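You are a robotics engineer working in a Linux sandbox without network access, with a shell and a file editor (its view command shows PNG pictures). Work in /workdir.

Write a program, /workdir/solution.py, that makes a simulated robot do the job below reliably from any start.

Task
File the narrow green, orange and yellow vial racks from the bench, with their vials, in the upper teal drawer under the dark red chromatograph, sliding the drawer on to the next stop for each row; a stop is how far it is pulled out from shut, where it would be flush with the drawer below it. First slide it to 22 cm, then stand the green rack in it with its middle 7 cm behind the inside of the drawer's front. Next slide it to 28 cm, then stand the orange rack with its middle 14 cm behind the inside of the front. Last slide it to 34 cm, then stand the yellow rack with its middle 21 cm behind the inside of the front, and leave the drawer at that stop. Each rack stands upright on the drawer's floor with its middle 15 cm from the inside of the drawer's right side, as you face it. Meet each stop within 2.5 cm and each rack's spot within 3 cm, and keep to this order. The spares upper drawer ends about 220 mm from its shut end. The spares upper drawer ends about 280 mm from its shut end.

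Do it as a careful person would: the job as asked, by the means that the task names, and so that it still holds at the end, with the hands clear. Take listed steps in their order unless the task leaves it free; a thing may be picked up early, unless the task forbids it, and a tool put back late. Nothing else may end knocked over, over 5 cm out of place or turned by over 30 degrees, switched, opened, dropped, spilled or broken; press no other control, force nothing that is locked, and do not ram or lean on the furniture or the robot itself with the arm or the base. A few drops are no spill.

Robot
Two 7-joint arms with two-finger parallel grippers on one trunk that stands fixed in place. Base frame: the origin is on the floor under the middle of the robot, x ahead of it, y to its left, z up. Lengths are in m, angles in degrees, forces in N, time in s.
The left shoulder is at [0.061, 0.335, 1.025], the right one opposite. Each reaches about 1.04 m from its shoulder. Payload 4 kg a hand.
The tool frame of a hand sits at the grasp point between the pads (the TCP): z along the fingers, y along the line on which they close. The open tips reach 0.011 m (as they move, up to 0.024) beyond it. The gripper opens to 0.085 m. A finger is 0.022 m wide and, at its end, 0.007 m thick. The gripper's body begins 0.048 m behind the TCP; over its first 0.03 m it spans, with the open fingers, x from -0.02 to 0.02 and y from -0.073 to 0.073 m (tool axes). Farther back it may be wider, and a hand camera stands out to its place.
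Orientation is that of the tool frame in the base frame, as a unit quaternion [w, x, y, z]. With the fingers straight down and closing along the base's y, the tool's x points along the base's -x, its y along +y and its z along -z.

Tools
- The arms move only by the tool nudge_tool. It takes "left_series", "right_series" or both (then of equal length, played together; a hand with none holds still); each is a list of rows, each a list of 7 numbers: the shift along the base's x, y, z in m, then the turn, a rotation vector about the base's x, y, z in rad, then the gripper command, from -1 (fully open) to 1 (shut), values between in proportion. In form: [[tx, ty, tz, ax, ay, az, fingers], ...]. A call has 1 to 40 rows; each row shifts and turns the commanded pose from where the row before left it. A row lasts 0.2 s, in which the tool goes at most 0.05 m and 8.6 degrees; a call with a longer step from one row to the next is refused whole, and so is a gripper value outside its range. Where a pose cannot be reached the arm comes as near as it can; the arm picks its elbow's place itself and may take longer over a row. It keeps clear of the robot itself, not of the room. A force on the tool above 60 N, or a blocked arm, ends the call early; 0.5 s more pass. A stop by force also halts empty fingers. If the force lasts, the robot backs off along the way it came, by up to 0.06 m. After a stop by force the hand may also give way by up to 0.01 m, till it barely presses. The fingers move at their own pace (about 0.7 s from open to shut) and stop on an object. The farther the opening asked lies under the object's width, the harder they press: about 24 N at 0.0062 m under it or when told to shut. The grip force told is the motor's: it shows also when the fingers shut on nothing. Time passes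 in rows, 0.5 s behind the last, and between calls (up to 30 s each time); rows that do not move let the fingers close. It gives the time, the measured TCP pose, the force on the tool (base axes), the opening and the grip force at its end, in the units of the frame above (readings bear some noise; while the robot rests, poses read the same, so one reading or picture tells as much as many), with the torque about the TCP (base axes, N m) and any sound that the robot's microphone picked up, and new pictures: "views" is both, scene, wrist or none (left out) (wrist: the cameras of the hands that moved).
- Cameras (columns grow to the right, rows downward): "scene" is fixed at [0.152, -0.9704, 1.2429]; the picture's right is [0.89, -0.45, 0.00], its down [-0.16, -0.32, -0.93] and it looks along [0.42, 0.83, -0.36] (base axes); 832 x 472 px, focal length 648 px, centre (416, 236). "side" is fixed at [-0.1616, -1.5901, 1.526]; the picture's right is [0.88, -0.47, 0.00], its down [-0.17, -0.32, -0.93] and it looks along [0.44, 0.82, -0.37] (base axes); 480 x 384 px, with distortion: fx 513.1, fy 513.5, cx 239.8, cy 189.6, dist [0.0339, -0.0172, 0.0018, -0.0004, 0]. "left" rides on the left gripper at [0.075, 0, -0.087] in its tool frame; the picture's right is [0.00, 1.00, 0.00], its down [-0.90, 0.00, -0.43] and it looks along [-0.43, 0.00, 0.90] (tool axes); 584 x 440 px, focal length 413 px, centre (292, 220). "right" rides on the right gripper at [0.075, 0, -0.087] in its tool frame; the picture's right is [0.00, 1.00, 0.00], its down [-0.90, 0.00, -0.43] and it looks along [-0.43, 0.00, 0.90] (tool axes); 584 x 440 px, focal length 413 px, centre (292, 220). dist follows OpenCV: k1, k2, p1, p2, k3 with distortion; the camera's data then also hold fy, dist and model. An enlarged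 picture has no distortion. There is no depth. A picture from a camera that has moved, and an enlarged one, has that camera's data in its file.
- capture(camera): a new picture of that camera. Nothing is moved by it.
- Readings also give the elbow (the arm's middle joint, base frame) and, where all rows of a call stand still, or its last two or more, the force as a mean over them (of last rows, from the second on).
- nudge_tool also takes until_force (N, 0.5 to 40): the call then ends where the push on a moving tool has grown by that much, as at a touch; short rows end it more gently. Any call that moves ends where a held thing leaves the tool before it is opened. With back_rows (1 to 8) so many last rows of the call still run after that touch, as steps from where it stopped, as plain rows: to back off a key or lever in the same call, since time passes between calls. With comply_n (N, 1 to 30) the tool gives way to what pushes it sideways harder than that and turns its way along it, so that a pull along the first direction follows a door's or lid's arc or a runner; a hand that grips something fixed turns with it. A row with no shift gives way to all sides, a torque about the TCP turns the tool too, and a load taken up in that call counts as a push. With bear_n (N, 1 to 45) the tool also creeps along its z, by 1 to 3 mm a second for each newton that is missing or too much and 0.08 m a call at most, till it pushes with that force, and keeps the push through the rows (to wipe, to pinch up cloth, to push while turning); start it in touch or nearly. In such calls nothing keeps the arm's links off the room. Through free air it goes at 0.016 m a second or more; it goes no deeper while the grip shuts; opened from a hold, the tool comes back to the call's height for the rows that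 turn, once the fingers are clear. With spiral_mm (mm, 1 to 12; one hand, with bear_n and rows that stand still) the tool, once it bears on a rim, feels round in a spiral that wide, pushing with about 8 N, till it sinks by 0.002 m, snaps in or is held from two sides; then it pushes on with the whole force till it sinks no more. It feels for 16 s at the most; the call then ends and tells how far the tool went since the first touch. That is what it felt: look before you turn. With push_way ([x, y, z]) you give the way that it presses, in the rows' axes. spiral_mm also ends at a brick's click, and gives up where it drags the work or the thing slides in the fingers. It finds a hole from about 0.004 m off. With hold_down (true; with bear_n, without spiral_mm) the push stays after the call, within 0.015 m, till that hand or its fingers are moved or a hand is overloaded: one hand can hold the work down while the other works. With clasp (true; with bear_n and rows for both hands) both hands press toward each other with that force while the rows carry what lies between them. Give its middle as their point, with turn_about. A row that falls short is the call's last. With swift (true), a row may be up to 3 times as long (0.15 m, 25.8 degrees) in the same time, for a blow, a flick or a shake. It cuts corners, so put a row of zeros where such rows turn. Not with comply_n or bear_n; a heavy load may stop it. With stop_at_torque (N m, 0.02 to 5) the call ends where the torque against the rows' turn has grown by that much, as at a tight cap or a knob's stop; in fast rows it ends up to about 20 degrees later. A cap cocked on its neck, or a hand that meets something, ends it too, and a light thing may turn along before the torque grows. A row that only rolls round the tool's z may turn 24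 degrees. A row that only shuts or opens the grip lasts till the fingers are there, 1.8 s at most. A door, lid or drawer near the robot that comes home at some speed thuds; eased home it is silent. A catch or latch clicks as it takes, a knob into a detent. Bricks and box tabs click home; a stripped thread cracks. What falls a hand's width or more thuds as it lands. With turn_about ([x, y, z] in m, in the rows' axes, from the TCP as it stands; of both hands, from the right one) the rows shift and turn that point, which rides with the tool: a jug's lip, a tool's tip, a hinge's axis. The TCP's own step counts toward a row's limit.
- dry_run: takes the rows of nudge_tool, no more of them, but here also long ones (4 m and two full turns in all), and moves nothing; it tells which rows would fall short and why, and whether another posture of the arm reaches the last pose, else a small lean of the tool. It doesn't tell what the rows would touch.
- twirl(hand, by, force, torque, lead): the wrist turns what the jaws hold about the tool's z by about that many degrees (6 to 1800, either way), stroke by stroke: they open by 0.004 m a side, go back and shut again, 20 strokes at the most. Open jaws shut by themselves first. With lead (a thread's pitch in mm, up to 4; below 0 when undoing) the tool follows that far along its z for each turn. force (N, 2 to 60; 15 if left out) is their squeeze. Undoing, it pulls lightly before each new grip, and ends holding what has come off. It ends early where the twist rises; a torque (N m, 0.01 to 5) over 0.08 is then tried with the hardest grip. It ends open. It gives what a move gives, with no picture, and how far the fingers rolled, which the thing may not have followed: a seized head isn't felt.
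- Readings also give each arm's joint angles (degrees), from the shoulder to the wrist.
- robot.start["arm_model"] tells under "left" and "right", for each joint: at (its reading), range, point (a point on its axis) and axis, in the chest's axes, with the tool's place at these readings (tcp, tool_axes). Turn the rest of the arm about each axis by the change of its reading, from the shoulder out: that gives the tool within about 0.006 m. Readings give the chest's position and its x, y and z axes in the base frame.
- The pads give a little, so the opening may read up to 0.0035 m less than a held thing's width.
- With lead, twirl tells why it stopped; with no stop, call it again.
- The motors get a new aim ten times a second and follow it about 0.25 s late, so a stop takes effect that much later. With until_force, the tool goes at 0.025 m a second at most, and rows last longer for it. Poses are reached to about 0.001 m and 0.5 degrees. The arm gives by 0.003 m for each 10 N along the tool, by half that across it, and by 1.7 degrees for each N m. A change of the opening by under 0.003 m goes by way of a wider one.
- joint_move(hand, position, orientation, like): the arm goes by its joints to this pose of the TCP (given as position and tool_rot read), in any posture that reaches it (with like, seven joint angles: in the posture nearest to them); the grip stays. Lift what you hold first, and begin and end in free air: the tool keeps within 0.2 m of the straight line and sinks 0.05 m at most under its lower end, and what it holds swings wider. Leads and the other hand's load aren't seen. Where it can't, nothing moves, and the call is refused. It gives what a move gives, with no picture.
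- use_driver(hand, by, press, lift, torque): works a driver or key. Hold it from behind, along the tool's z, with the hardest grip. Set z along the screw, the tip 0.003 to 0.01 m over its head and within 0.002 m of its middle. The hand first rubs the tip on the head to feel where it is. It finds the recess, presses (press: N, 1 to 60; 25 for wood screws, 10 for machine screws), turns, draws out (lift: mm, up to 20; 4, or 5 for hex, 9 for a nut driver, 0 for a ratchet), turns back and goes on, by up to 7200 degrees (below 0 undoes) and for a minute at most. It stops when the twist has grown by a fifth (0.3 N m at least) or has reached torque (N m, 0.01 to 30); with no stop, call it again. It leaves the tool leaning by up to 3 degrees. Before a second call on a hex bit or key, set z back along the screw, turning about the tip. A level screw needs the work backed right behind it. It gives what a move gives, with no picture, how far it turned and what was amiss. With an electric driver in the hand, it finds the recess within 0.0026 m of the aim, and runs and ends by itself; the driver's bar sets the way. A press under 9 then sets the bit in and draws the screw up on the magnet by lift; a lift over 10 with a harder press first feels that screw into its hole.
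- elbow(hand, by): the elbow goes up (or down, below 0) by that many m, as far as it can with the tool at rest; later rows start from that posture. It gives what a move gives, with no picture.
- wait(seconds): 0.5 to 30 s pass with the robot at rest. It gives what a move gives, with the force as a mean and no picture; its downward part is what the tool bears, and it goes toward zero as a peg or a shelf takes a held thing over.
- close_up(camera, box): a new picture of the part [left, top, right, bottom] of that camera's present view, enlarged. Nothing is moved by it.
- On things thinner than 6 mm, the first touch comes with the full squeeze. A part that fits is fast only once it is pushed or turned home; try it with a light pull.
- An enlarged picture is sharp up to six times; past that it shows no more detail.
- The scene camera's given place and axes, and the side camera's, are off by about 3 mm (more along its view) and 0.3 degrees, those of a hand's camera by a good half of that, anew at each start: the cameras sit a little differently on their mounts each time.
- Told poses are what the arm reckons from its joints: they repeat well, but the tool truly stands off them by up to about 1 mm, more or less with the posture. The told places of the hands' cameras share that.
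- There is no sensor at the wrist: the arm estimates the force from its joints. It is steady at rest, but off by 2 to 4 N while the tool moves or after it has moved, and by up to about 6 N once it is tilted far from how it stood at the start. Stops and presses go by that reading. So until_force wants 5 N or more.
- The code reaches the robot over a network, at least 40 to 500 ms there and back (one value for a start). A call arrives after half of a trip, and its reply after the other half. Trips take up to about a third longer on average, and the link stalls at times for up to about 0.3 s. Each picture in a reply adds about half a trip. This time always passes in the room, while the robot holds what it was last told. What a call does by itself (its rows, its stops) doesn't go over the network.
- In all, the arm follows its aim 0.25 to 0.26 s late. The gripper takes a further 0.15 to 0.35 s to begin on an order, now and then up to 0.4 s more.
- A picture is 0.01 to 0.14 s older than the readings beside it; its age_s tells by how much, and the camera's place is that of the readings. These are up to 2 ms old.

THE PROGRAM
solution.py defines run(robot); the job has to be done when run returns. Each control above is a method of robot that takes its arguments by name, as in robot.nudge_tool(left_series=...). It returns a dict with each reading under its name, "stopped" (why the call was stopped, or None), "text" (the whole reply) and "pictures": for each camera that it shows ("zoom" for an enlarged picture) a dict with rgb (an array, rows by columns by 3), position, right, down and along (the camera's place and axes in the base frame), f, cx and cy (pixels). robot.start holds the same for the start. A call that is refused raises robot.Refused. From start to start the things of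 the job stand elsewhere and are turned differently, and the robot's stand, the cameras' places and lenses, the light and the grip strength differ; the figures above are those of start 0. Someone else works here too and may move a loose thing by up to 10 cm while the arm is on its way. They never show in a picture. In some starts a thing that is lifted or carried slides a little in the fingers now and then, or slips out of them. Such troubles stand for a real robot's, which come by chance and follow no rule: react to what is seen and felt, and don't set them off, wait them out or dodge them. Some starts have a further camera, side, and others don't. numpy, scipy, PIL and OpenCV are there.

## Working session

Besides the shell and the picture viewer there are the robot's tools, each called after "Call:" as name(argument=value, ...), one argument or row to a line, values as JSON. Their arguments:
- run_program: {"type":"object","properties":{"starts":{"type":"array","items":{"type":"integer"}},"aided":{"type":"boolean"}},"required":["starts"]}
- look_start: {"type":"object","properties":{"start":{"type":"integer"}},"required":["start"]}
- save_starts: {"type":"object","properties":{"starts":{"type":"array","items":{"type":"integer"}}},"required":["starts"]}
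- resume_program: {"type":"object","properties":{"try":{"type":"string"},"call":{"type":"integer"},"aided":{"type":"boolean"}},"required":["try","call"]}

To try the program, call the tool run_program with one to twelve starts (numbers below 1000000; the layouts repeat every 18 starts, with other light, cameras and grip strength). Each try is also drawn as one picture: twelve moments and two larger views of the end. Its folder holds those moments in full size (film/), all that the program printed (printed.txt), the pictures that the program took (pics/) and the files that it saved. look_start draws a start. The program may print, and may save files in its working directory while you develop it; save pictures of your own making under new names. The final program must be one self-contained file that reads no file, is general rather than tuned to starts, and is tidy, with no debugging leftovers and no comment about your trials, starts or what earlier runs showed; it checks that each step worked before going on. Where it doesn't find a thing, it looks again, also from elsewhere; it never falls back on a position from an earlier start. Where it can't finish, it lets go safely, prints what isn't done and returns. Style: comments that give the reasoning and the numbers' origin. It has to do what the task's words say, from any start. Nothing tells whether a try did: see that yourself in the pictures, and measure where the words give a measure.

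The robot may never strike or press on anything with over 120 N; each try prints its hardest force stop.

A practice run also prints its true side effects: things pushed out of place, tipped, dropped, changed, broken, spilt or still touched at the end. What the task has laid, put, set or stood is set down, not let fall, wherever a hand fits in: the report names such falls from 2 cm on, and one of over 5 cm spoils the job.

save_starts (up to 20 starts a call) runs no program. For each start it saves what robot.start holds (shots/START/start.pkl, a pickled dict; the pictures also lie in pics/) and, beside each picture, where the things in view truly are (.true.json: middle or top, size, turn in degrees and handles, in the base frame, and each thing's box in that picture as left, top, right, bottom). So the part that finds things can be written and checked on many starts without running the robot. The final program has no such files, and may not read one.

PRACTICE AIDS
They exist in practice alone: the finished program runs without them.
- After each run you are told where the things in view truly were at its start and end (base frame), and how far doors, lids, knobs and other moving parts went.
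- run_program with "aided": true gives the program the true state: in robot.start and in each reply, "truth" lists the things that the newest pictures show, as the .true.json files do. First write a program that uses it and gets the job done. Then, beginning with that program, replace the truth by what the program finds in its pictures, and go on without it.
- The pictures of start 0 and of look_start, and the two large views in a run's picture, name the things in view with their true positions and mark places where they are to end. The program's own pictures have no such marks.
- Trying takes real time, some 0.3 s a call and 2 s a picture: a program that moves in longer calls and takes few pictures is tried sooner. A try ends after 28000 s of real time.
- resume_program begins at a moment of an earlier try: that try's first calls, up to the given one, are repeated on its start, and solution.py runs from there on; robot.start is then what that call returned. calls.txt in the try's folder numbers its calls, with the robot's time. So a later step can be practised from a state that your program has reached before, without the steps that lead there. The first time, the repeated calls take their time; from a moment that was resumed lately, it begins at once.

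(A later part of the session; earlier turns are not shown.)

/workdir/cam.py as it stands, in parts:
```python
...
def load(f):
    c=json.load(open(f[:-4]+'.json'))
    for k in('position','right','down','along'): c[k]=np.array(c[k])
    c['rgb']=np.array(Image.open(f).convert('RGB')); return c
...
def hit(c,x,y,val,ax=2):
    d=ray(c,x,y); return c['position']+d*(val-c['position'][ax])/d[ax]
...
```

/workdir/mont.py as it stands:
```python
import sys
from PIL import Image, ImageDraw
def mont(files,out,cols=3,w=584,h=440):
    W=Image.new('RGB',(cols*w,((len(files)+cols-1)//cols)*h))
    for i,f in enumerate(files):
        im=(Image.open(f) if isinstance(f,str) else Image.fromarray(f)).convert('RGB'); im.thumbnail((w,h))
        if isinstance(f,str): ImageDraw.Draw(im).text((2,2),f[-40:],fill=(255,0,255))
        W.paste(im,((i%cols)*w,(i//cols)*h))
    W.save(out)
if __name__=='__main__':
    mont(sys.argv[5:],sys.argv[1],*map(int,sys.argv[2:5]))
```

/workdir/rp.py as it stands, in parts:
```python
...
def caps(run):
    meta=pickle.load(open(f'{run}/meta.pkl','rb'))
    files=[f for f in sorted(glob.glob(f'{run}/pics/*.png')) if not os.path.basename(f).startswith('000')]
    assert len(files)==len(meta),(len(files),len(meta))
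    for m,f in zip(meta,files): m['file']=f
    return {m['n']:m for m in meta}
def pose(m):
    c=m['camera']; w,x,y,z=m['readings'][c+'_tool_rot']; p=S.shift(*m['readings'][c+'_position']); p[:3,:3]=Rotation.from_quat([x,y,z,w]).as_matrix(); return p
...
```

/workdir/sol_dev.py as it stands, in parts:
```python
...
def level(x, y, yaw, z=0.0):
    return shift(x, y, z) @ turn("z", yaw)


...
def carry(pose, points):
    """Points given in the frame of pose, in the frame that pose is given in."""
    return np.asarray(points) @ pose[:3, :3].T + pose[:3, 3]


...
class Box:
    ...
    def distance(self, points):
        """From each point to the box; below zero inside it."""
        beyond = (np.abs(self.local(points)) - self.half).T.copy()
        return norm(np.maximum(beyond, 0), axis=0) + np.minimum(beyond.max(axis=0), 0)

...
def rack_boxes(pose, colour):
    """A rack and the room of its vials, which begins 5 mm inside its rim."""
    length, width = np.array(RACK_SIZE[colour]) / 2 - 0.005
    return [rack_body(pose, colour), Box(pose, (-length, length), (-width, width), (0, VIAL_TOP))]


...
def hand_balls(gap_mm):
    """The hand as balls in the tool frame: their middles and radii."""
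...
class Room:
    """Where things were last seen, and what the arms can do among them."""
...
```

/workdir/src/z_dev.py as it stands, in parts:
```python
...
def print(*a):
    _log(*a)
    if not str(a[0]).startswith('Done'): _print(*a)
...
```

View /workdir/pics/dbg.png

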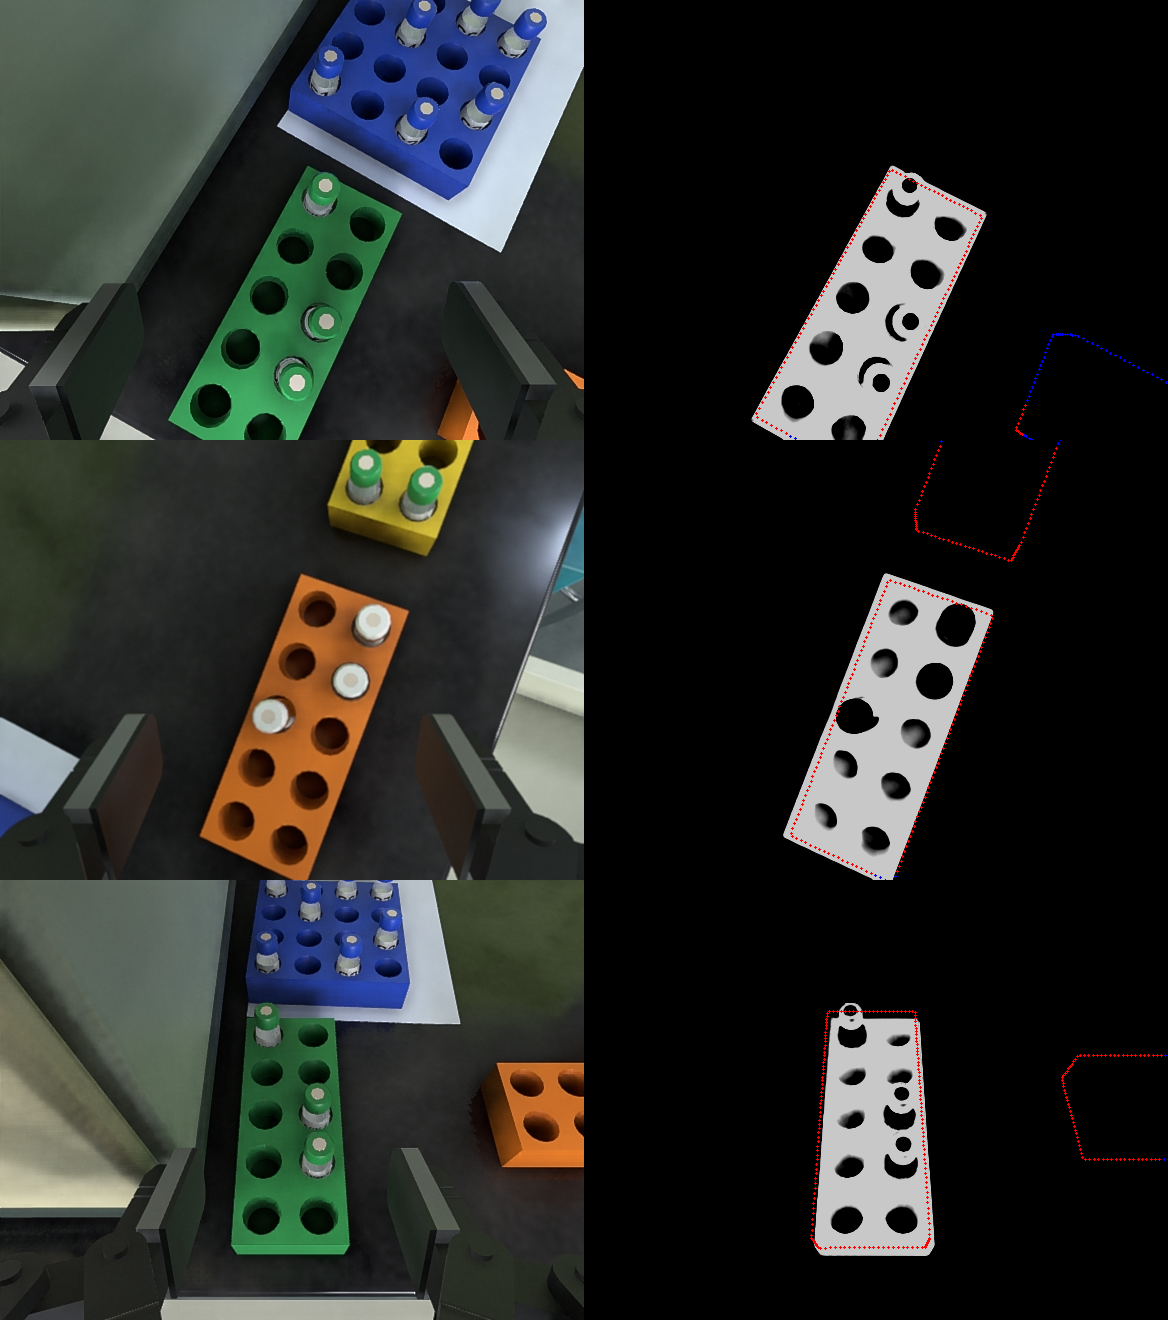

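```bash
cd /workdir && grep -A1 -B1 'stopped in row' runs/005_start3/log.txt | cut -c1-260 | head -24; grep -A22 Setback runs/005_start3/log.txt | tail -22 | cut -c1-200; ls runs/005_start3 runs/005_start3/film; sed -n 36,42p runs/005_start3/calls.txt | cut -c1-400
```

```text
38 67.2 l 2 [0.7197, 0.1608, 0.9427] [46, 39, 36, 107, -3, -12, -25] 0.0583 [-0.1, 1.4, 0.2] 
39 69.9 l 7 [0.7189, 0.1601, 0.9067] [46, 44, 35, 108, -4, -18, -26] 0.0583 [-1.3, -0.4, -0.9] stopped in row 7 (left hand): the force on the tool changed by as much as was asked; the commanded pose now lies on the row's line, as far along as th
40 71.3 l 3 [0.7201, 0.1607, 0.943] [45, 39, 35, 107, -2, -13, -24] 0.0583 [0.6, -0.3, -0.3] 
--
47 78.6 l 2 [0.7205, 0.1613, 0.9417] [44, 39, 34, 107, -2, -12, -24] 0.0583 [-2.0, -0.8, 0.4] 
48 81.2 l 7 [0.7205, 0.1605, 0.9102] [44, 42, 33, 108, -3, -16, -25] 0.0583 [-2.0, -1.0, -2.2] stopped in row 7 (left hand): the force on the tool changed by as much as was asked; the commanded pose now lies on the row's line, as far along as th
49 82.5 l 3 [0.7212, 0.1612, 0.9422] [45, 39, 34, 107, -3, -13, -23] 0.0583 [-1.0, -1.6, -2.1] 
--
56 89.6 l 2 [0.7211, 0.1613, 0.9421] [45, 39, 34, 107, -4, -13, -23] 0.0583 [-1.9, -0.1, -1.1] 
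57 92.1 l 7 [0.7205, 0.1615, 0.9101] [44, 43, 33, 108, -5, -17, -24] 0.0583 [-2.9, 0.8, -0.5] stopped in row 7 (left hand): the force on the tool changed by as much as was asked; the commanded pose now lies on the row's line, as far along as th
58 93.3 l 3 [0.7206, 0.1605, 0.9418] [45, 39, 34, 107, -4, -13, -22] 0.0583 [-2.4, 0.0, 1.5] 
--
65 100.6 l 2 [0.7195, 0.1606, 0.9433] [38, 36, 27, 98, -11, 5, -10] 0.0583 [-0.3, 0.2, -0.5] 
66 103.2 l 7 [0.7196, 0.1607, 0.9095] [37, 39, 25, 100, -12, 1, -10] 0.0583 [-0.1, -1.5, -0.6] stopped in row 7 (left hand): the force on the tool changed by as much as was asked; the commanded pose now lies on the row's line, as far along as th
67 104.5 l 3 [0.719, 0.1606, 0.9439] [39, 36, 28, 98, -12, 6, -11] 0.0583 [-0.3, -1.1, 0.7] 
--
74 111.8 l 2 [0.7195, 0.1615, 0.9441] [39, 36, 28, 98, -11, 6, -12] 0.0583 [-0.3, -0.6, 0.2] 
75 114.4 l 7 [0.7183, 0.1608, 0.9077] [38, 40, 26, 100, -12, 1, -12] 0.0583 [-2.1, -1.0, -0.3] stopped in row 7 (left hand): the force on the tool changed by as much as was asked; the commanded pose now lies on the row's line, as far along as th
76 115.7 l 3 [0.7206, 0.161, 0.9443] [38, 36, 28, 98, -11, 6, -11] 0.0583 [-0.5, 0.6, -0.7] 
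--
83 123.0 l 2 [0.7219, 0.1612, 0.9432] [45, 39, 34, 107, -3, -12, -23] 0.0583 [-2.1, -0.7, -1.9] 
84 125.5 l 7 [0.7219, 0.1615, 0.9113] [45, 43, 34, 108, -5, -17, -24] 0.0583 [-2.2, -0.2, -0.8] stopped in row 7 (left hand): the force on the tool changed by as much as was asked; the commanded pose now lies on the row's line, as far along as th
85 126.8 l 3 [0.7207, 0.1614, 0.9425] [44, 39, 34, 107, -3, -12, -23] 0.0583 [-3.0, -1.0, -0.9] 
--
87 129.2 l 8 [0.6439, -0.0108, 1.1349] [68, 32, 50, 69, -5, 51, -30] 0.0852 [1.6, 0.7, -1.8] 
88 PIC left [0.2184, ([0.775, 0.162, 0.885], 0.0, 0), ([0.78, 0.01, 0.885], -90.0, 0), ([0.78, -0.13, 0.885], -90.0, 0)]
   fit green [ 0.0033  0.0022 -0.1729] [0.0002 0.0001 0.2437] 0.98 [0.7714 0.1585 0.885 ]
   fit orange [-0.0006  0.0008 -0.1342] [0.0002 0.0002 0.296 ] 0.97 [0.7756 0.0072 0.885 ]
   fit yellow [ 0.0013  0.001  -0.0198] [0.0002 0.0002 0.298 ] 0.86 [ 0.7748 -0.1323  0.885 ]
   fit blue [0.0049 0.0031 0.2341] [0.0002 0.0002 0.4056] 0.95 [0.8965 0.1365 0.885 ]
90 132.8 l 8 [0.7195, 0.1587, 0.9431] [39, 36, 28, 98, -11, 7, -11] 0.0583 [-0.9, -0.5, -0.8] 
91 PIC left [0.2184, ([0.775, 0.162, 0.885], 0.0, 0), ([0.78, 0.01, 0.885], -90.0, 0), ([0.78, -0.13, 0.885], -90.0, 0), ([0.9, 0.14, 0.885], -93.0, 0)]
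   fit green [-0.0007 -0.0025  0.1307] [0.0001 0.0001 0.1057] 0.97 [0.7721 0.1609 0.885 ]
93 135.3 l 3 [0.6768, 0.162, 0.9289] [46, 36, 32, 115, -14, -18, -13] 0.0583 [-2.3, -0.3, -0.5] 
94 PIC left [0.2184, ([0.775, 0.162, 0.885], 0.0, 0), ([0.78, 0.01, 0.885], -90.0, 0), ([0.78, -0.13, 0.885], -90.0, 0), ([0.9, 0.14, 0.885], -93.0, 0)]
   fit green [0.0005 0.0005 0.0362] [0.0001 0.0001 0.1196] 0.85 [0.7716 0.1604 0.885 ]
95 136.6 l 2 [0.6761, 0.1611, 0.9285] [47, 36, 32, 115, -14, -18, -13] 0.0583 [-0.3, -2.0, 0.0] 
96 139.3 l 8 [0.7168, 0.1609, 0.9008] [41, 42, 28, 109, -12, -18, -14] 0.0583 [-2.6, -0.3, 0.6] 
97 141.3 l 2 [0.7174, 0.1607, 0.9003] [40, 42, 28, 109, -12, -19, -15] 0.0439 [-1.7, 0.0, -1.9] 
98 143.4 l 6 [0.7023, 0.1313, 0.9001] [47, 43, 31, 109, -16, -18, -14] 0.0439 [-1.0, 0.6, -0.9] 
99 144.9 l 2 [0.7025, 0.1315, 0.9014] [47, 43, 31, 109, -16, -18, -14] 0.0545 [0.4, -0.2, -0.7] 
100 146.3 l 4 [0.7024, 0.1311, 0.9424] [50, 38, 35, 108, -17, -12, -12] 0.0545 [-0.5, 0.2, -2.4] 
102 148.8 l 8 [0.6441, -0.0105, 1.1349] [73, 36, 60, 70, -15, 52, -23] 0.0852 [0.2, -0.6, -1.3] 
103 PIC left [0.2184, ([0.76, 0.131, 0.885], 0.0, 0), ([0.78, 0.01, 0.885], -90.0, 0), ([0.78, -0.13, 0.885], -90.0, 0)]
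   fit green [ 0.0024  0.0014 -0.1405] [0.0003 0.0001 0.245 ] 0.97 [0.7573 0.1286 0.885 ]
   fit orange [-0.0006  0.0014  0.2435] [0.0002 0.0002 0.3111] 0.97 [0.7758 0.0081 0.885 ]
runs/005_start3:
calls.txt
film
film.png
log.txt
meta.pkl
pics
printed.txt
solution.py

runs/005_start3/film:
00_0s.png
01_13s.png
02_41s.png
03_66s.png
04_88s.png
05_105s.png
06_133s.png
07_157s.png
08_202s.png
09_240s.png
10_297s.png
11_344s.png
36 65.9 s nudge_tool
37 66.1 s capture
38 67.2 s nudge_tool
39 69.9 s nudge_tool
40 71.3 s nudge_tool
41 71.5 s dry_run
42 73.8 s nudge_tool
```

```bash
cd /workdir && grep -B1 'The drawer stands' runs/005_start*/log.txt | grep fit; cat > t1.py <<'EOF'
from rp import *
from sol_dev import *
np.set_printoptions(precision=4,suppress=True)
C=caps('runs/005_start3')
P=pose(C[46]); print(P)
room=Room([.7,.289,0,.22])
for p in ([0.7189, 0.1601, 0.9067],[0.7205, 0.1605, 0.9102],[0.7219, 0.1615, 0.9113],[0.7168, 0.1609, 0.9008]):
    P[:3,3]=p
    pts,r=hand_balls(58); W=carry(P,pts)
    print(p)
    for i,b in enumerate(room.surfaces+room.walls+rack_boxes(level(.775,.162,0,.875),'green')):
        d=b.distance(W)-r; j=d.argmin()
        if d[j]<.015: print('  ',i,round(d[j],4),pts[j],W[j])
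EOF
python3 t1.py
```

```text
runs/005_start1/log.txt-   fit teal [ 0.7024  0.2913 -0.0454  0.0835] [0.0003 0.0002 0.0406 0.0003] 0.7 [0.628  0.2913 0.818 ]
runs/005_start2/log.txt-   fit teal [ 0.7548  0.3387 -0.1809  0.0842] [0.0003 0.0002 0.0561 0.0004] 0.73 [0.6795 0.3389 0.818 ]
runs/005_start3/log.txt-   fit teal [ 0.7019  0.289  -0.0986  0.0816] [0.0004 0.0002 0.0406 0.0004] 0.72 [0.6293 0.2891 0.818 ]
runs/005_start4/log.txt-   fit teal [ 0.7022  0.0898 -0.0697  0.0822] [0.0004 0.0002 0.035  0.0004] 0.71 [0.6289 0.0899 0.818 ]
runs/005_start5/log.txt-   fit teal [ 0.6507 -0.0593  0.1284  0.0814] [0.0004 0.0002 0.0418 0.0004] 0.64 [ 0.5783 -0.0595  0.818 ]
runs/005_start6/log.txt-   fit teal [ 0.6481 -0.0575 -0.1289  0.0769] [0.0003 0.0002 0.0433 0.0004] 0.46 [ 0.5802 -0.0574  0.818 ]
[[ 0.5783 -0.0126  0.8157  0.7201]
 [-0.0016 -0.9999 -0.0143  0.1608]
 [ 0.8158  0.007  -0.5783  0.9418]
 [ 0.      0.      0.      1.    ]]
[0.7189, 0.1601, 0.9067]
   0 0.0112 [-0.011  -0.036   0.0196] [0.729  0.1958 0.8862]
   7 0.0023 [ 0.009  -0.042   0.0136] [0.7357 0.2019 0.9059]
   8 0.003 [ 0.009  -0.042   0.0068] [0.7302 0.202  0.9098]
   9 0.0038 [ 0.02   -0.062  -0.0204] [0.7146 0.2224 0.9344]
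   12 0.0048 [-0.0037 -0.029   0.0196] [0.7331 0.1888 0.8922]
   13 0.0098 [ 0.011  -0.029   0.0196] [0.7416 0.1888 0.9042]
[0.7205, 0.1605, 0.9102]
   0 0.0147 [-0.011  -0.036   0.0196] [0.7306 0.1962 0.8897]
   7 0.0007 [ 0.009  -0.042   0.0136] [0.7373 0.2023 0.9094]
   8 0.0026 [ 0.009  -0.042   0.0068] [0.7318 0.2024 0.9133]
   9 0.0022 [ 0.02   -0.062  -0.0204] [0.7162 0.2228 0.9379]
   12 0.0052 [-0.011  -0.029   0.0196] [0.7305 0.1892 0.8897]
   13 0.0102 [ 0.011  -0.029   0.0196] [0.7432 0.1892 0.9077]
[0.7219, 0.1615, 0.9113]
   7 -0.0007 [ 0.009  -0.042   0.0136] [0.7387 0.2033 0.9105]
   8 0.0016 [ 0.003  -0.042   0.0068] [0.7297 0.2034 0.9095]
   9 0.0005 [ 0.02   -0.062  -0.0204] [0.7176 0.2238 0.939 ]
   12 0.0062 [-0.011  -0.029   0.0196] [0.7319 0.1902 0.8908]
   13 0.0112 [ 0.011  -0.029   0.0196] [0.7446 0.1902 0.9088]
[0.7168, 0.1609, 0.9008]
   0 0.0053 [-0.011  -0.036   0.0196] [0.7269 0.1966 0.8803]
   7 0.0044 [ 0.009  -0.042   0.0136] [0.7336 0.2027 0.9   ]
   8 0.0024 [ 0.009  -0.042   0.0068] [0.7281 0.2028 0.9039]
   9 0.0056 [ 0.02   -0.062  -0.0204] [0.7125 0.2232 0.9285]
   12 0.0056 [ 0.0037 -0.029   0.0196] [0.7352 0.1896 0.8923]
   13 0.0106 [ 0.011  -0.029   0.0196] [0.7395 0.1896 0.8983]
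```

View /workdir/runs/005_start3/film/03_66s.png

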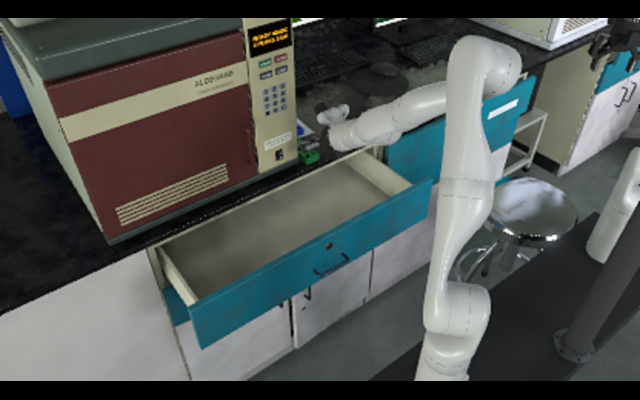

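```bash
cd /workdir && cat > solution.py <<'EOF'
import numpy as np
def run(robot):
    g=1-2*0.058/0.085
    def go(x,y,z):
        r=robot.nudge_tool(left_series=[[x,y,z,0,0,0,g]]+[[0,0,0,0,0,0,g]]*3)
        print(r['left_position'],r['left_force'],r['left_ft_torque'],r['left_finger_gap'],r['stopped'])
        return r
    go(0,0,-.02)
    for i in range(14):
        r=go(0,0,-.0015)
        if np.linalg.norm(r['left_force'])>14: break
    robot.capture(camera='left')
    robot.close_up(camera='scene',box=[330,90,500,230])
EOF
```

```text
(no output)
```

Call:
resume_program(
  try="005_start3",
  call=47,
)

```text
start 3: the program ran to its end; ended at 101 s after 17 calls; force stops 0; side effects: none; picture: runs/006_start3/film.png
truly, at the start (base frame, m): spares upper drawer middle [0.81, 0.289, 0.734], slid to 0.08 (shut 0.0, open 0.36); vial rack middle [0.775, 0.162, 0.885], turned 0.0 degrees; spares upper drawer top [0.88, 0.289, 0.708], turned -90.0 degrees; vial rack middle [0.78, 0.01, 0.885], turned -90.0 degrees; vial rack middle [0.78, -0.13, 0.885], turned -90.0 degrees; autosampler vial middle [0.769, -0.086, 0.896], turned 180.0 degrees; autosampler vial middle [0.769, -0.034, 0.896], turned 180.0 degrees; autosampler vial middle [0.769, -0.012, 0.896], turned 180.0 degrees; autosampler vial middle [0.769, -0.174, 0.896], turned 180.0 degrees; autosampler vial middle [0.791, -0.086, 0.896], turned 180.0 degrees; autosampler vial middle [0.791, -0.13, 0.896], turned 180.0 degrees; autosampler vial middle [0.791, -0.152, 0.896], turned 180.0 degrees; flame chromatograph oven door middle [0.747, 0.542, 1.106], turned to 0.0 degrees (shut 0.0, open 105.0); autosampler vial middle [0.791, 0.01, 0.896], turned 180.0 degrees;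 flame chromatograph power switch middle [0.725, 0.269, 0.944], turned to 20.0 degrees (shut 0.0, open 20.0); autosampler vial middle [0.753, 0.151, 0.896], turned -90.0 degrees
truly, at the end (base frame, m): spares upper drawer middle [0.672, 0.289, 0.734], slid to 0.2184 (shut 0.0, open 0.36); vial rack middle [0.775, 0.162, 0.885], turned 0.0 degrees; spares upper drawer top [0.742, 0.289, 0.708], turned -90.0 degrees; vial rack middle [0.78, 0.01, 0.885], turned -90.0 degrees; vial rack middle [0.78, -0.13, 0.885], turned -90.0 degrees; autosampler vial middle [0.753, 0.151, 0.896], turned -90.0 degrees; autosampler vial middle [0.775, 0.151, 0.896], turned -90.0 degrees; autosampler vial middle [0.819, 0.173, 0.896], turned -90.0 degrees; flame chromatograph power switch middle [0.725, 0.269, 0.944], turned to 20.0 degrees (shut 0.0, open 20.0); autosampler vial middle [0.869, 0.175, 0.897], turned -90.0 degrees; autosampler vial middle [0.866, 0.131, 0.897], turned -90.0 degrees; autosampler vial middle [0.887, 0.107, 0.897], turned -90.0 degrees; autosampler vial middle [0.769, -0.012, 0.896], turned 180.0 degrees; vial rack middle [0.9, 0.14, 0.885], turned -93.0 degrees; autosampler vial middle [0.769, -0.034, 0.896], turned 180.0 degrees; autosampler vial middle [0.932, 0.127, 0.897], turned -90.0 degrees
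truly, parts that move: spares upper drawer slides from 0 (shut) to 360 (open) mm: 80 at the start, 80 to 218.4 on the way, 218.4 at the end; flame chromatograph oven door turns from 0 (shut) to 105 (open) degrees: 0 at the start, 0 to 0 on the way, 0 at the end; flame chromatograph power switch turns from 0 (shut) to 20 (open) degrees: 20 at the start, 20 to 20 on the way, 20 at the end; flame chromatograph start key slides from 0 (shut) to 2 (open) mm: -0 at the start, -0 to -0 on the way, -0 at the end; flame chromatograph stop key slides from 0 (shut) to 2 (open) mm: -0 at the start, -0 to -0 on the way, -0 at the end
[0.7198, 0.1614, 0.9225] [-1.2, -0.3, -1.2] [-0.11, -0.37, 0.03] 0.0583 None
[0.7208, 0.1607, 0.9207] [-1.6, -1.3, -1.6] [0.05, -0.39, 0.15] 0.0583 None
[0.7207, 0.1606, 0.9197] [-1.4, -0.4, -2.6] [-0.03, -0.44, 0.06] 0.0583 None
[0.7201, 0.1612, 0.9174] [-0.1, 0.5, 0.1] [-0.01, -0.02, 0.0] 0.0583 None
[0.7198, 0.1612, 0.9167] [-0.2, 0.5, -0.5] [-0.04, -0.11, 0.02] 0.0583 None
[0.7202, 0.1611, 0.9147] [-1.9, -1.6, -0.8] [0.13, -0.3, 0.29] 0.0583 None
[0.7204, 0.1609, 0.9133] [-1.2, -1.2, -1.2] [0.14, -0.31, 0.24] 0.0583 None
[0.7203, 0.1609, 0.9114] [-0.3, -1.2, -1.4] [0.08, -0.2, 0.21] 0.0583 None
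[0.7201, 0.1611, 0.9104] [-0.2, 0.6, -1.3] [-0.06, -0.16, -0.05] 0.0583 None
[0.7198, 0.1608, 0.9094] [-1.9, 0.3, 1.7] [-0.06, -0.2, -0.02] 0.0583 None
[0.7198, 0.1607, 0.9093] [-3.6, -1.2, 2.2] [0.06, -0.43, 0.13] 0.0583 None
[0.7199, 0.1606, 0.9091] [-4.1, -0.8, 5.8] [0.14, -0.24, 0.07] 0.0588 None
[0.7199, 0.1607, 0.909] [-5.5, -1.5, 7.1] [0.28, -0.29, 0.18] 0.0588 None
[0.72, 0.1612, 0.9089] [-7.1, -0.9, 8.6] [0.27, -0.36, 0.18] 0.0593 None
[0.7195, 0.1609, 0.9082] [-5.8, -1.3, 9.9] [0.35, -0.25, 0.27] 0.0595 None
```

```bash
cd /workdir && ls runs/006_start3/pics | tail -6; python3 mont.py pics/m.png 2 800 600 $(ls runs/006_start3/pics/*.png | tail -2)
```

```text
079_left.json
079_left.png
080_zoom.json
080_zoom.png
```

View /workdir/pics/m.png

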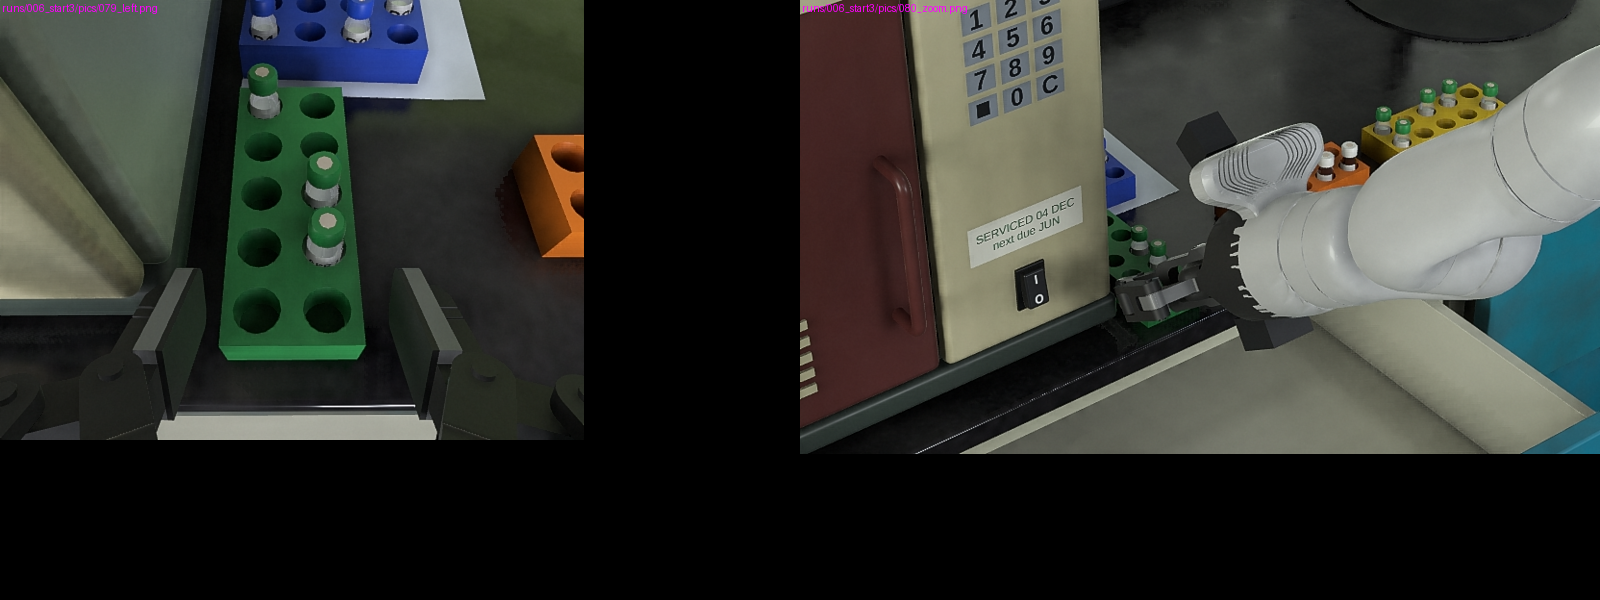

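```bash
cd /workdir && cat > solution.py <<'EOF'
import numpy as np
def run(robot):
    g=1-2*0.058/0.085
    aim=np.array([0.7203,0.1610,0.9425])
    def go(p,still=2):
        nonlocal aim
        d=np.array(p)-aim; aim=np.array(p,float); n=int(np.linalg.norm(d)/.01)+1
        return robot.nudge_tool(left_series=[[*map(float,d/n),0,0,0,g]]*n+[[0,0,0,0,0,0,g]]*still)
    def probe(p,d):
        r=go(p); print('probe',p,d)
        out=[]
        for i in range(1,16):
            r=go(np.array(p)+i*np.array(d))
            out.append((r['left_position'],r['left_force'],r['left_finger_gap']))
            if np.linalg.norm(r['left_force'])>6.5 or r['left_finger_gap']<.057: break
        for o in out[-3:]: print('  ',*o)
        go(p)
    go([.72,.153,.94])
    probe([.7215,.153,.9007],[0,.001,0])
    probe([.7180,.153,.9007],[0,.001,0])
    go([.71,.153,.9007])
    probe([.71,.1615,.9007],[.001,0,0])
    go([.71,.155,.915])
    probe([.7200,.156,.915],[0,.001,0])
    probe([.7200,.150,.915],[0.0015,0,0])
EOF
```

```text
(no output)
```

Call:
resume_program(
  try="005_start3",
  call=47,
)

```text
start 3: the program ran to its end; ended at 150 s after 55 calls; force stops 0; side effects: rack tipped; vial tipped; vial tipped; vial tipped; vial was pushed out of place; vial was pushed out of place; picture: runs/007_start3/film.png
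truly, at the start (base frame, m): spares upper drawer middle [0.81, 0.289, 0.734], slid to 0.08 (shut 0.0, open 0.36); vial rack middle [0.775, 0.162, 0.885], turned 0.0 degrees; spares upper drawer top [0.88, 0.289, 0.708], turned -90.0 degrees; vial rack middle [0.78, 0.01, 0.885], turned -90.0 degrees; vial rack middle [0.78, -0.13, 0.885], turned -90.0 degrees; autosampler vial middle [0.769, -0.086, 0.896], turned 180.0 degrees; autosampler vial middle [0.769, -0.034, 0.896], turned 180.0 degrees; autosampler vial middle [0.769, -0.012, 0.896], turned 180.0 degrees; autosampler vial middle [0.769, -0.174, 0.896], turned 180.0 degrees; autosampler vial middle [0.791, -0.086, 0.896], turned 180.0 degrees; autosampler vial middle [0.791, -0.13, 0.896], turned 180.0 degrees; autosampler vial middle [0.791, -0.152, 0.896], turned 180.0 degrees; flame chromatograph oven door middle [0.747, 0.542, 1.106], turned to 0.0 degrees (shut 0.0, open 105.0); autosampler vial middle [0.791, 0.01, 0.896], turned 180.0 degrees; flame chromatograph power switch middle [0.725, 0.269, 0.944], turned to 20.0 degrees (shut 0.0, open 20.0); autosampler vial middle [0.753, 0.151, 0.896], turned -90.0 degrees
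truly, at the end (base frame, m): spares upper drawer middle [0.672, 0.289, 0.734], slid to 0.2184 (shut 0.0, open 0.36); vial rack middle [0.783, 0.161, 0.897], turned -1.0 degrees; spares upper drawer top [0.742, 0.289, 0.708], turned -90.0 degrees; vial rack middle [0.78, 0.01, 0.885], turned -90.0 degrees; vial rack middle [0.78, -0.13, 0.885], turned -90.0 degrees; autosampler vial middle [0.764, 0.182, 0.892], turned 69.0 degrees; autosampler vial middle [0.78, 0.192, 0.891], turned 106.0 degrees; autosampler vial middle [0.822, 0.182, 0.883], turned 41.0 degrees; flame chromatograph power switch middle [0.725, 0.269, 0.944], turned to 20.0 degrees (shut 0.0, open 20.0); autosampler vial middle [0.866, 0.131, 0.897], turned -90.0 degrees; autosampler vial middle [0.869, 0.175, 0.897], turned -90.0 degrees; autosampler vial middle [0.769, -0.012, 0.896], turned 180.0 degrees; autosampler vial middle [0.887, 0.107, 0.897], turned -90.0 degrees; vial rack middle [0.9, 0.14, 0.885], turned -93.0 degrees; autosampler vial middle [0.769, -0.034, 0.896], turned 180.0 degrees; autosampler vial middle [0.912, 0.15, 0.897], turned -90.0 degrees
truly, parts that move: spares upper drawer slides from 0 (shut) to 360 (open) mm: 80 at the start, 80 to 218.4 on the way, 218.4 at the end; flame chromatograph oven door turns from 0 (shut) to 105 (open) degrees: 0 at the start, 0 to 0 on the way, 0 at the end; flame chromatograph power switch turns from 0 (shut) to 20 (open) degrees: 20 at the start, 20 to 20 on the way, 20 at the end
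probe [0.7215, 0.153, 0.9007] [0, 0.001, 0]
   [0.7243, 0.156, 0.9123] [-2.7, 2.5, 12.8] 0.0607
probe [0.718, 0.153, 0.9007] [0, 0.001, 0]
   [0.7221, 0.1536, 0.9127] [0.5, -0.4, 14.3] 0.0595
probe [0.71, 0.1615, 0.9007] [0.001, 0, 0]
   [0.7167, 0.1612, 0.9003] [-5.2, 0.2, -1.5] 0.0583
   [0.7168, 0.161, 0.9] [-6.4, -0.6, -0.2] 0.0588
   [0.7168, 0.161, 0.9] [-7.4, -0.1, -0.2] 0.0588
probe [0.72, 0.156, 0.915] [0, 0.001, 0]
   [0.7201, 0.1668, 0.9141] [-1.3, -1.3, -2.0] 0.0583
   [0.7201, 0.1668, 0.9142] [-1.5, -1.0, -2.5] 0.0583
   [0.7201, 0.1678, 0.9144] [-0.7, -3.8, 1.1] 0.0588
probe [0.72, 0.15, 0.915] [0.0015, 0, 0]
   [0.7393, 0.1498, 0.9146] [-1.2, -0.8, -1.3] 0.0583
   [0.7407, 0.1499, 0.9146] [-0.7, -0.4, -1.8] 0.0583
   [0.7429, 0.1499, 0.9148] [-0.8, -1.7, -1.5] 0.0583
```

```bash
cd /workdir && cat cam.py; python3 - <<'EOF'
from PIL import Image
import numpy as np
a=np.array(Image.open('/workdir/runs/006_start3/pics/079_left.png').convert('RGB')).astype(float)
a=np.uint8(255*(a/255)**.55)
Image.fromarray(a).crop((0,0,300,340)).resize((1200,1360),Image.LANCZOS).save('/workdir/pics/m.png')
EOF
```

```text
import json,numpy as np,cv2
from PIL import Image
np.set_printoptions(precision=4,suppress=True,linewidth=200)
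def load(f):
    c=json.load(open(f[:-4]+'.json'))
    for k in('position','right','down','along'): c[k]=np.array(c[k])
    c['rgb']=np.array(Image.open(f).convert('RGB')); return c
def ray(c,x,y): return c['along']+c['right']*(x-c['cx'])/c['f']+c['down']*(y-c['cy'])/c['f']
def hit(c,x,y,val,ax=2):
    d=ray(c,x,y); return c['position']+d*(val-c['position'][ax])/d[ax]
def proj(c,P):
    d=np.array(P)-c['position']; z=d@c['along']
    return np.stack([c['cx']+c['f']*(d@c['right'])/z,c['cy']+c['f']*(d@c['down'])/z],-1)
def tri(*obs):
    A=np.zeros((3,3));b=np.zeros(3)
    for c,x,y in obs:
        d=ray(c,x,y);d/=np.linalg.norm(d);M=np.eye(3)-np.outer(d,d);A+=M;b+=M@c['position']
    P=np.linalg.solve(A,b); return P,[np.round(proj(c,P)-[x,y],1).tolist() for c,x,y in obs]
def rect(c,o,e1,e2,r1,r2,res,grid=0.01):
    a=np.arange(*r1,res);b=np.arange(*r2,res)
    P=np.array(o)+a[None,:,None]*np.array(e1)+b[:,None,None]*np.array(e2)
    p=(proj(c,P)-0.5).astype(np.float32)
    im=cv2.remap(c['rgb'],p[...,0],p[...,1],cv2.INTER_CUBIC)
    im=(255*(im/255.)**0.6).astype(np.uint8)
    ov=im.copy()
    for k in range(int(np.ceil(r1[0]/grid)),int(r1[1]/grid)+1):
        x=int(round((k*grid-r1[0])/res)); cv2.line(ov,(x,0),(x,9999),(255,0,0) if k%5==0 else (255,255,0),1)
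    for k in range(int(np.ceil(r2[0]/grid)),int(r2[1]/grid)+1):
        y=int(round((k*grid-r2[0])/res)); cv2.line(ov,(0,y),(9999,y),(255,0,0) if k%5==0 else (255,255,0),1)
    im=cv2.addWeighted(im,.75,ov,.25,0)
    for k in range(int(np.ceil(r1[0]/grid)),int(r1[1]/grid)+1):
        if k%5==0: cv2.putText(im,'%.2f'%(k*grid),(int((k*grid-r1[0])/res),10),0,.4,(255,0,255))
    for k in range(int(np.ceil(r2[0]/grid)),int(r2[1]/grid)+1):
        if k%5==0: cv2.putText(im,'%.2f'%(k*grid),(0,int((k*grid-r2[0])/res)),0,.4,(255,0,255))
    return im
```

View /workdir/pics/m.png

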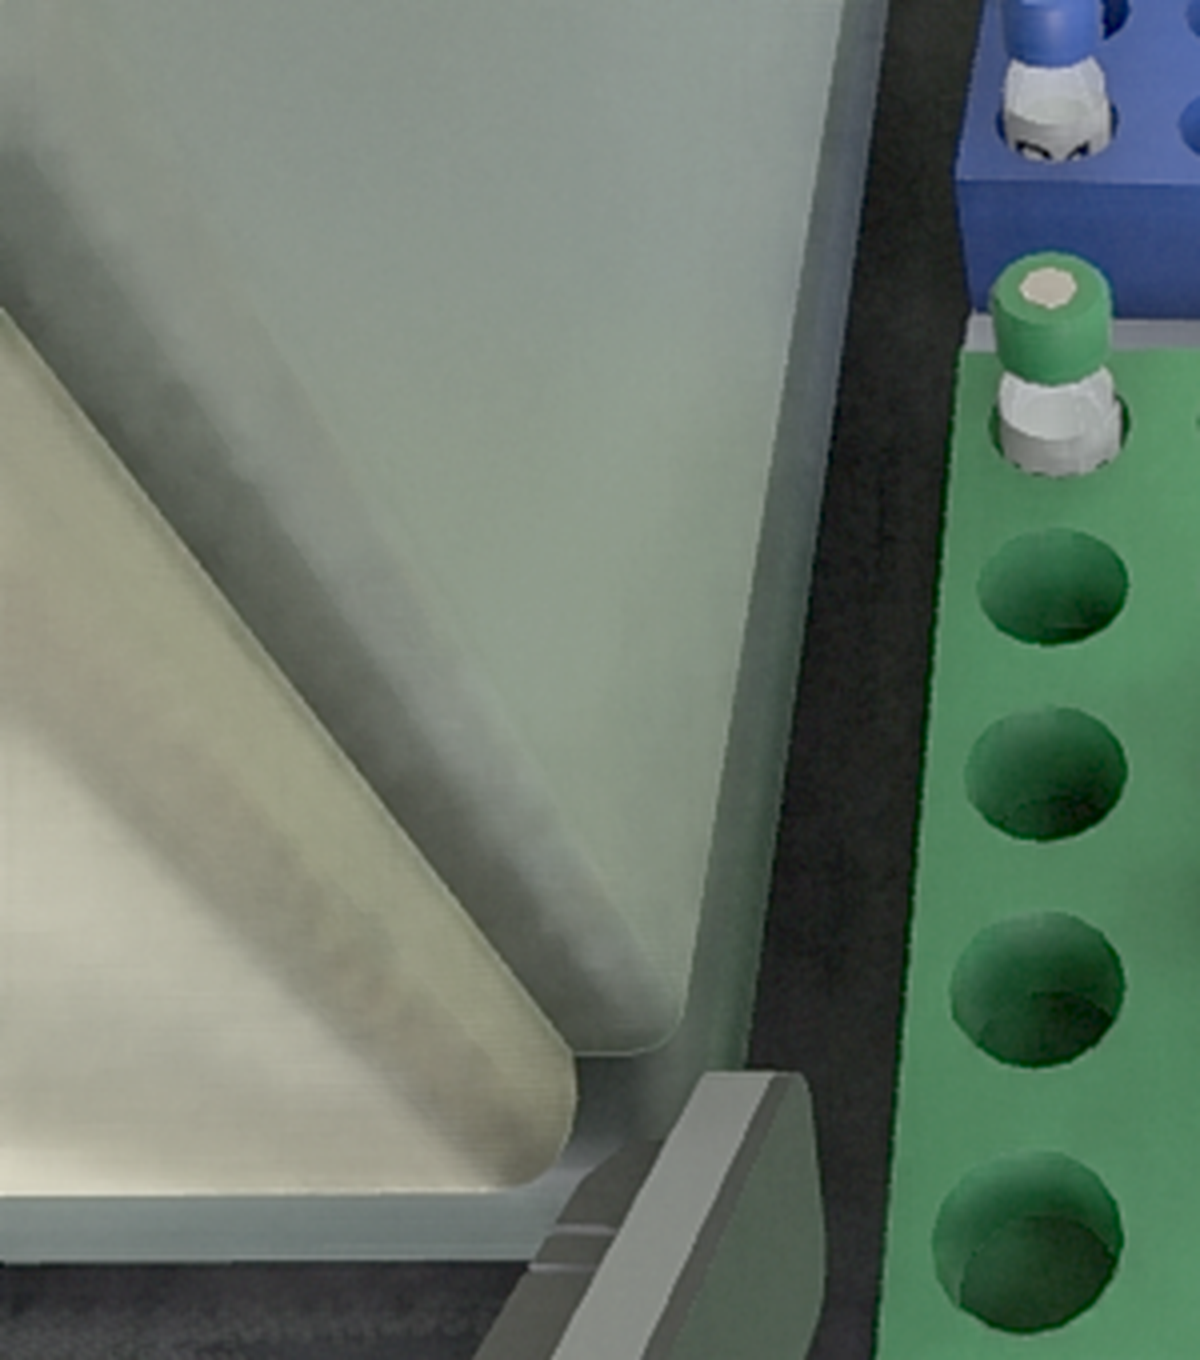

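```bash
cd /workdir && python3 - <<'EOF'
from cam import *
c=load('runs/006_start3/pics/079_left.png'); print(c['position'])
for name,pts in dict(outer=[(888,0),(748,1060)],inner=[(843,0),(688,1000)],rack=[(961,352),(877,1355)],panel=[(576,1060),(300,1192)]).items():
    for z in (.875,.883,.895,.903):
        print(name,z,[hit(c,x/4,y/4,z)[:2] for x,y in pts])
EOF
python3 tab.py 2 6 16 14 3 5 8| cut -c1-100 | head -7
```

```text
[0.6892 0.1605 1.0192]
outer 0.875 [array([0.9191, 0.1996]), array([0.7525, 0.2003])]
outer 0.883 [array([0.9064, 0.1974]), array([0.749 , 0.1981])]
outer 0.895 [array([0.8872, 0.1942]), array([0.7437, 0.1948])]
outer 0.903 [array([0.8745, 0.192 ]), array([0.7402, 0.1926])]
inner 0.875 [array([0.9192, 0.2061]), array([0.7589, 0.2069])]
inner 0.883 [array([0.9065, 0.2036]), array([0.755 , 0.2043])]
inner 0.895 [array([0.8873, 0.1998]), array([0.7492, 0.2004])]
inner 0.903 [array([0.8746, 0.1972]), array([0.7454, 0.1979])]
rack 0.875 [array([0.847 , 0.1852]), array([0.7247, 0.1859])]
rack 0.883 [array([0.8382, 0.1838]), array([0.7227, 0.1845])]
rack 0.895 [array([0.8251, 0.1817]), array([0.7198, 0.1824])]
rack 0.903 [array([0.8164, 0.1804]), array([0.7178, 0.181 ])]
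panel 0.875 [array([0.7527, 0.2167]), array([0.7399, 0.2396])]
panel 0.883 [array([0.7492, 0.2135]), array([0.7371, 0.2352])]
panel 0.895 [array([0.7439, 0.2089]), array([0.7329, 0.2286])]
panel 0.903 [array([0.7404, 0.2058]), array([0.7301, 0.2242])]
2 h [0.642 0.339] 0 0.08 [ 0.164 -0.113] [ 0.188 -0.279] [ 0.188 -0.419] L [-0.299 -0.033  1.174] R 
6 h [ 0.542 -0.061] 0 0.08 [ 0.176 -0.116] [ 0.188 -0.279] [ 0.188 -0.419] L [-0.004  0.143  0.97 ] 
16 h [ 0.542 -0.061] 0 0.08 [ 0.184 -0.115] [ 0.188 -0.279] [ 0.188 -0.419] L [-0.084  0.09   0.921]
14 h [0.592 0.089] 0 0.08 [ 0.189 -0.122] [ 0.188 -0.279] [ 0.188 -0.419] L [-0.102  0.146  0.984] R
3 h [0.592 0.289] 0 0.08 [ 0.183 -0.127] [ 0.188 -0.279] [ 0.188 -0.419] L [-0.073  0.183  0.982] R 
5 h [ 0.542 -0.061] 0 0.08 [ 0.18  -0.138] [ 0.188 -0.279] [ 0.188 -0.419] L [-0.083  0.087  0.926] 
8 h [0.692 0.089] 0 0.08 [ 0.18  -0.132] [ 0.188 -0.279] [ 0.188 -0.419] L [-0.362  0.463  1.079] R 
```

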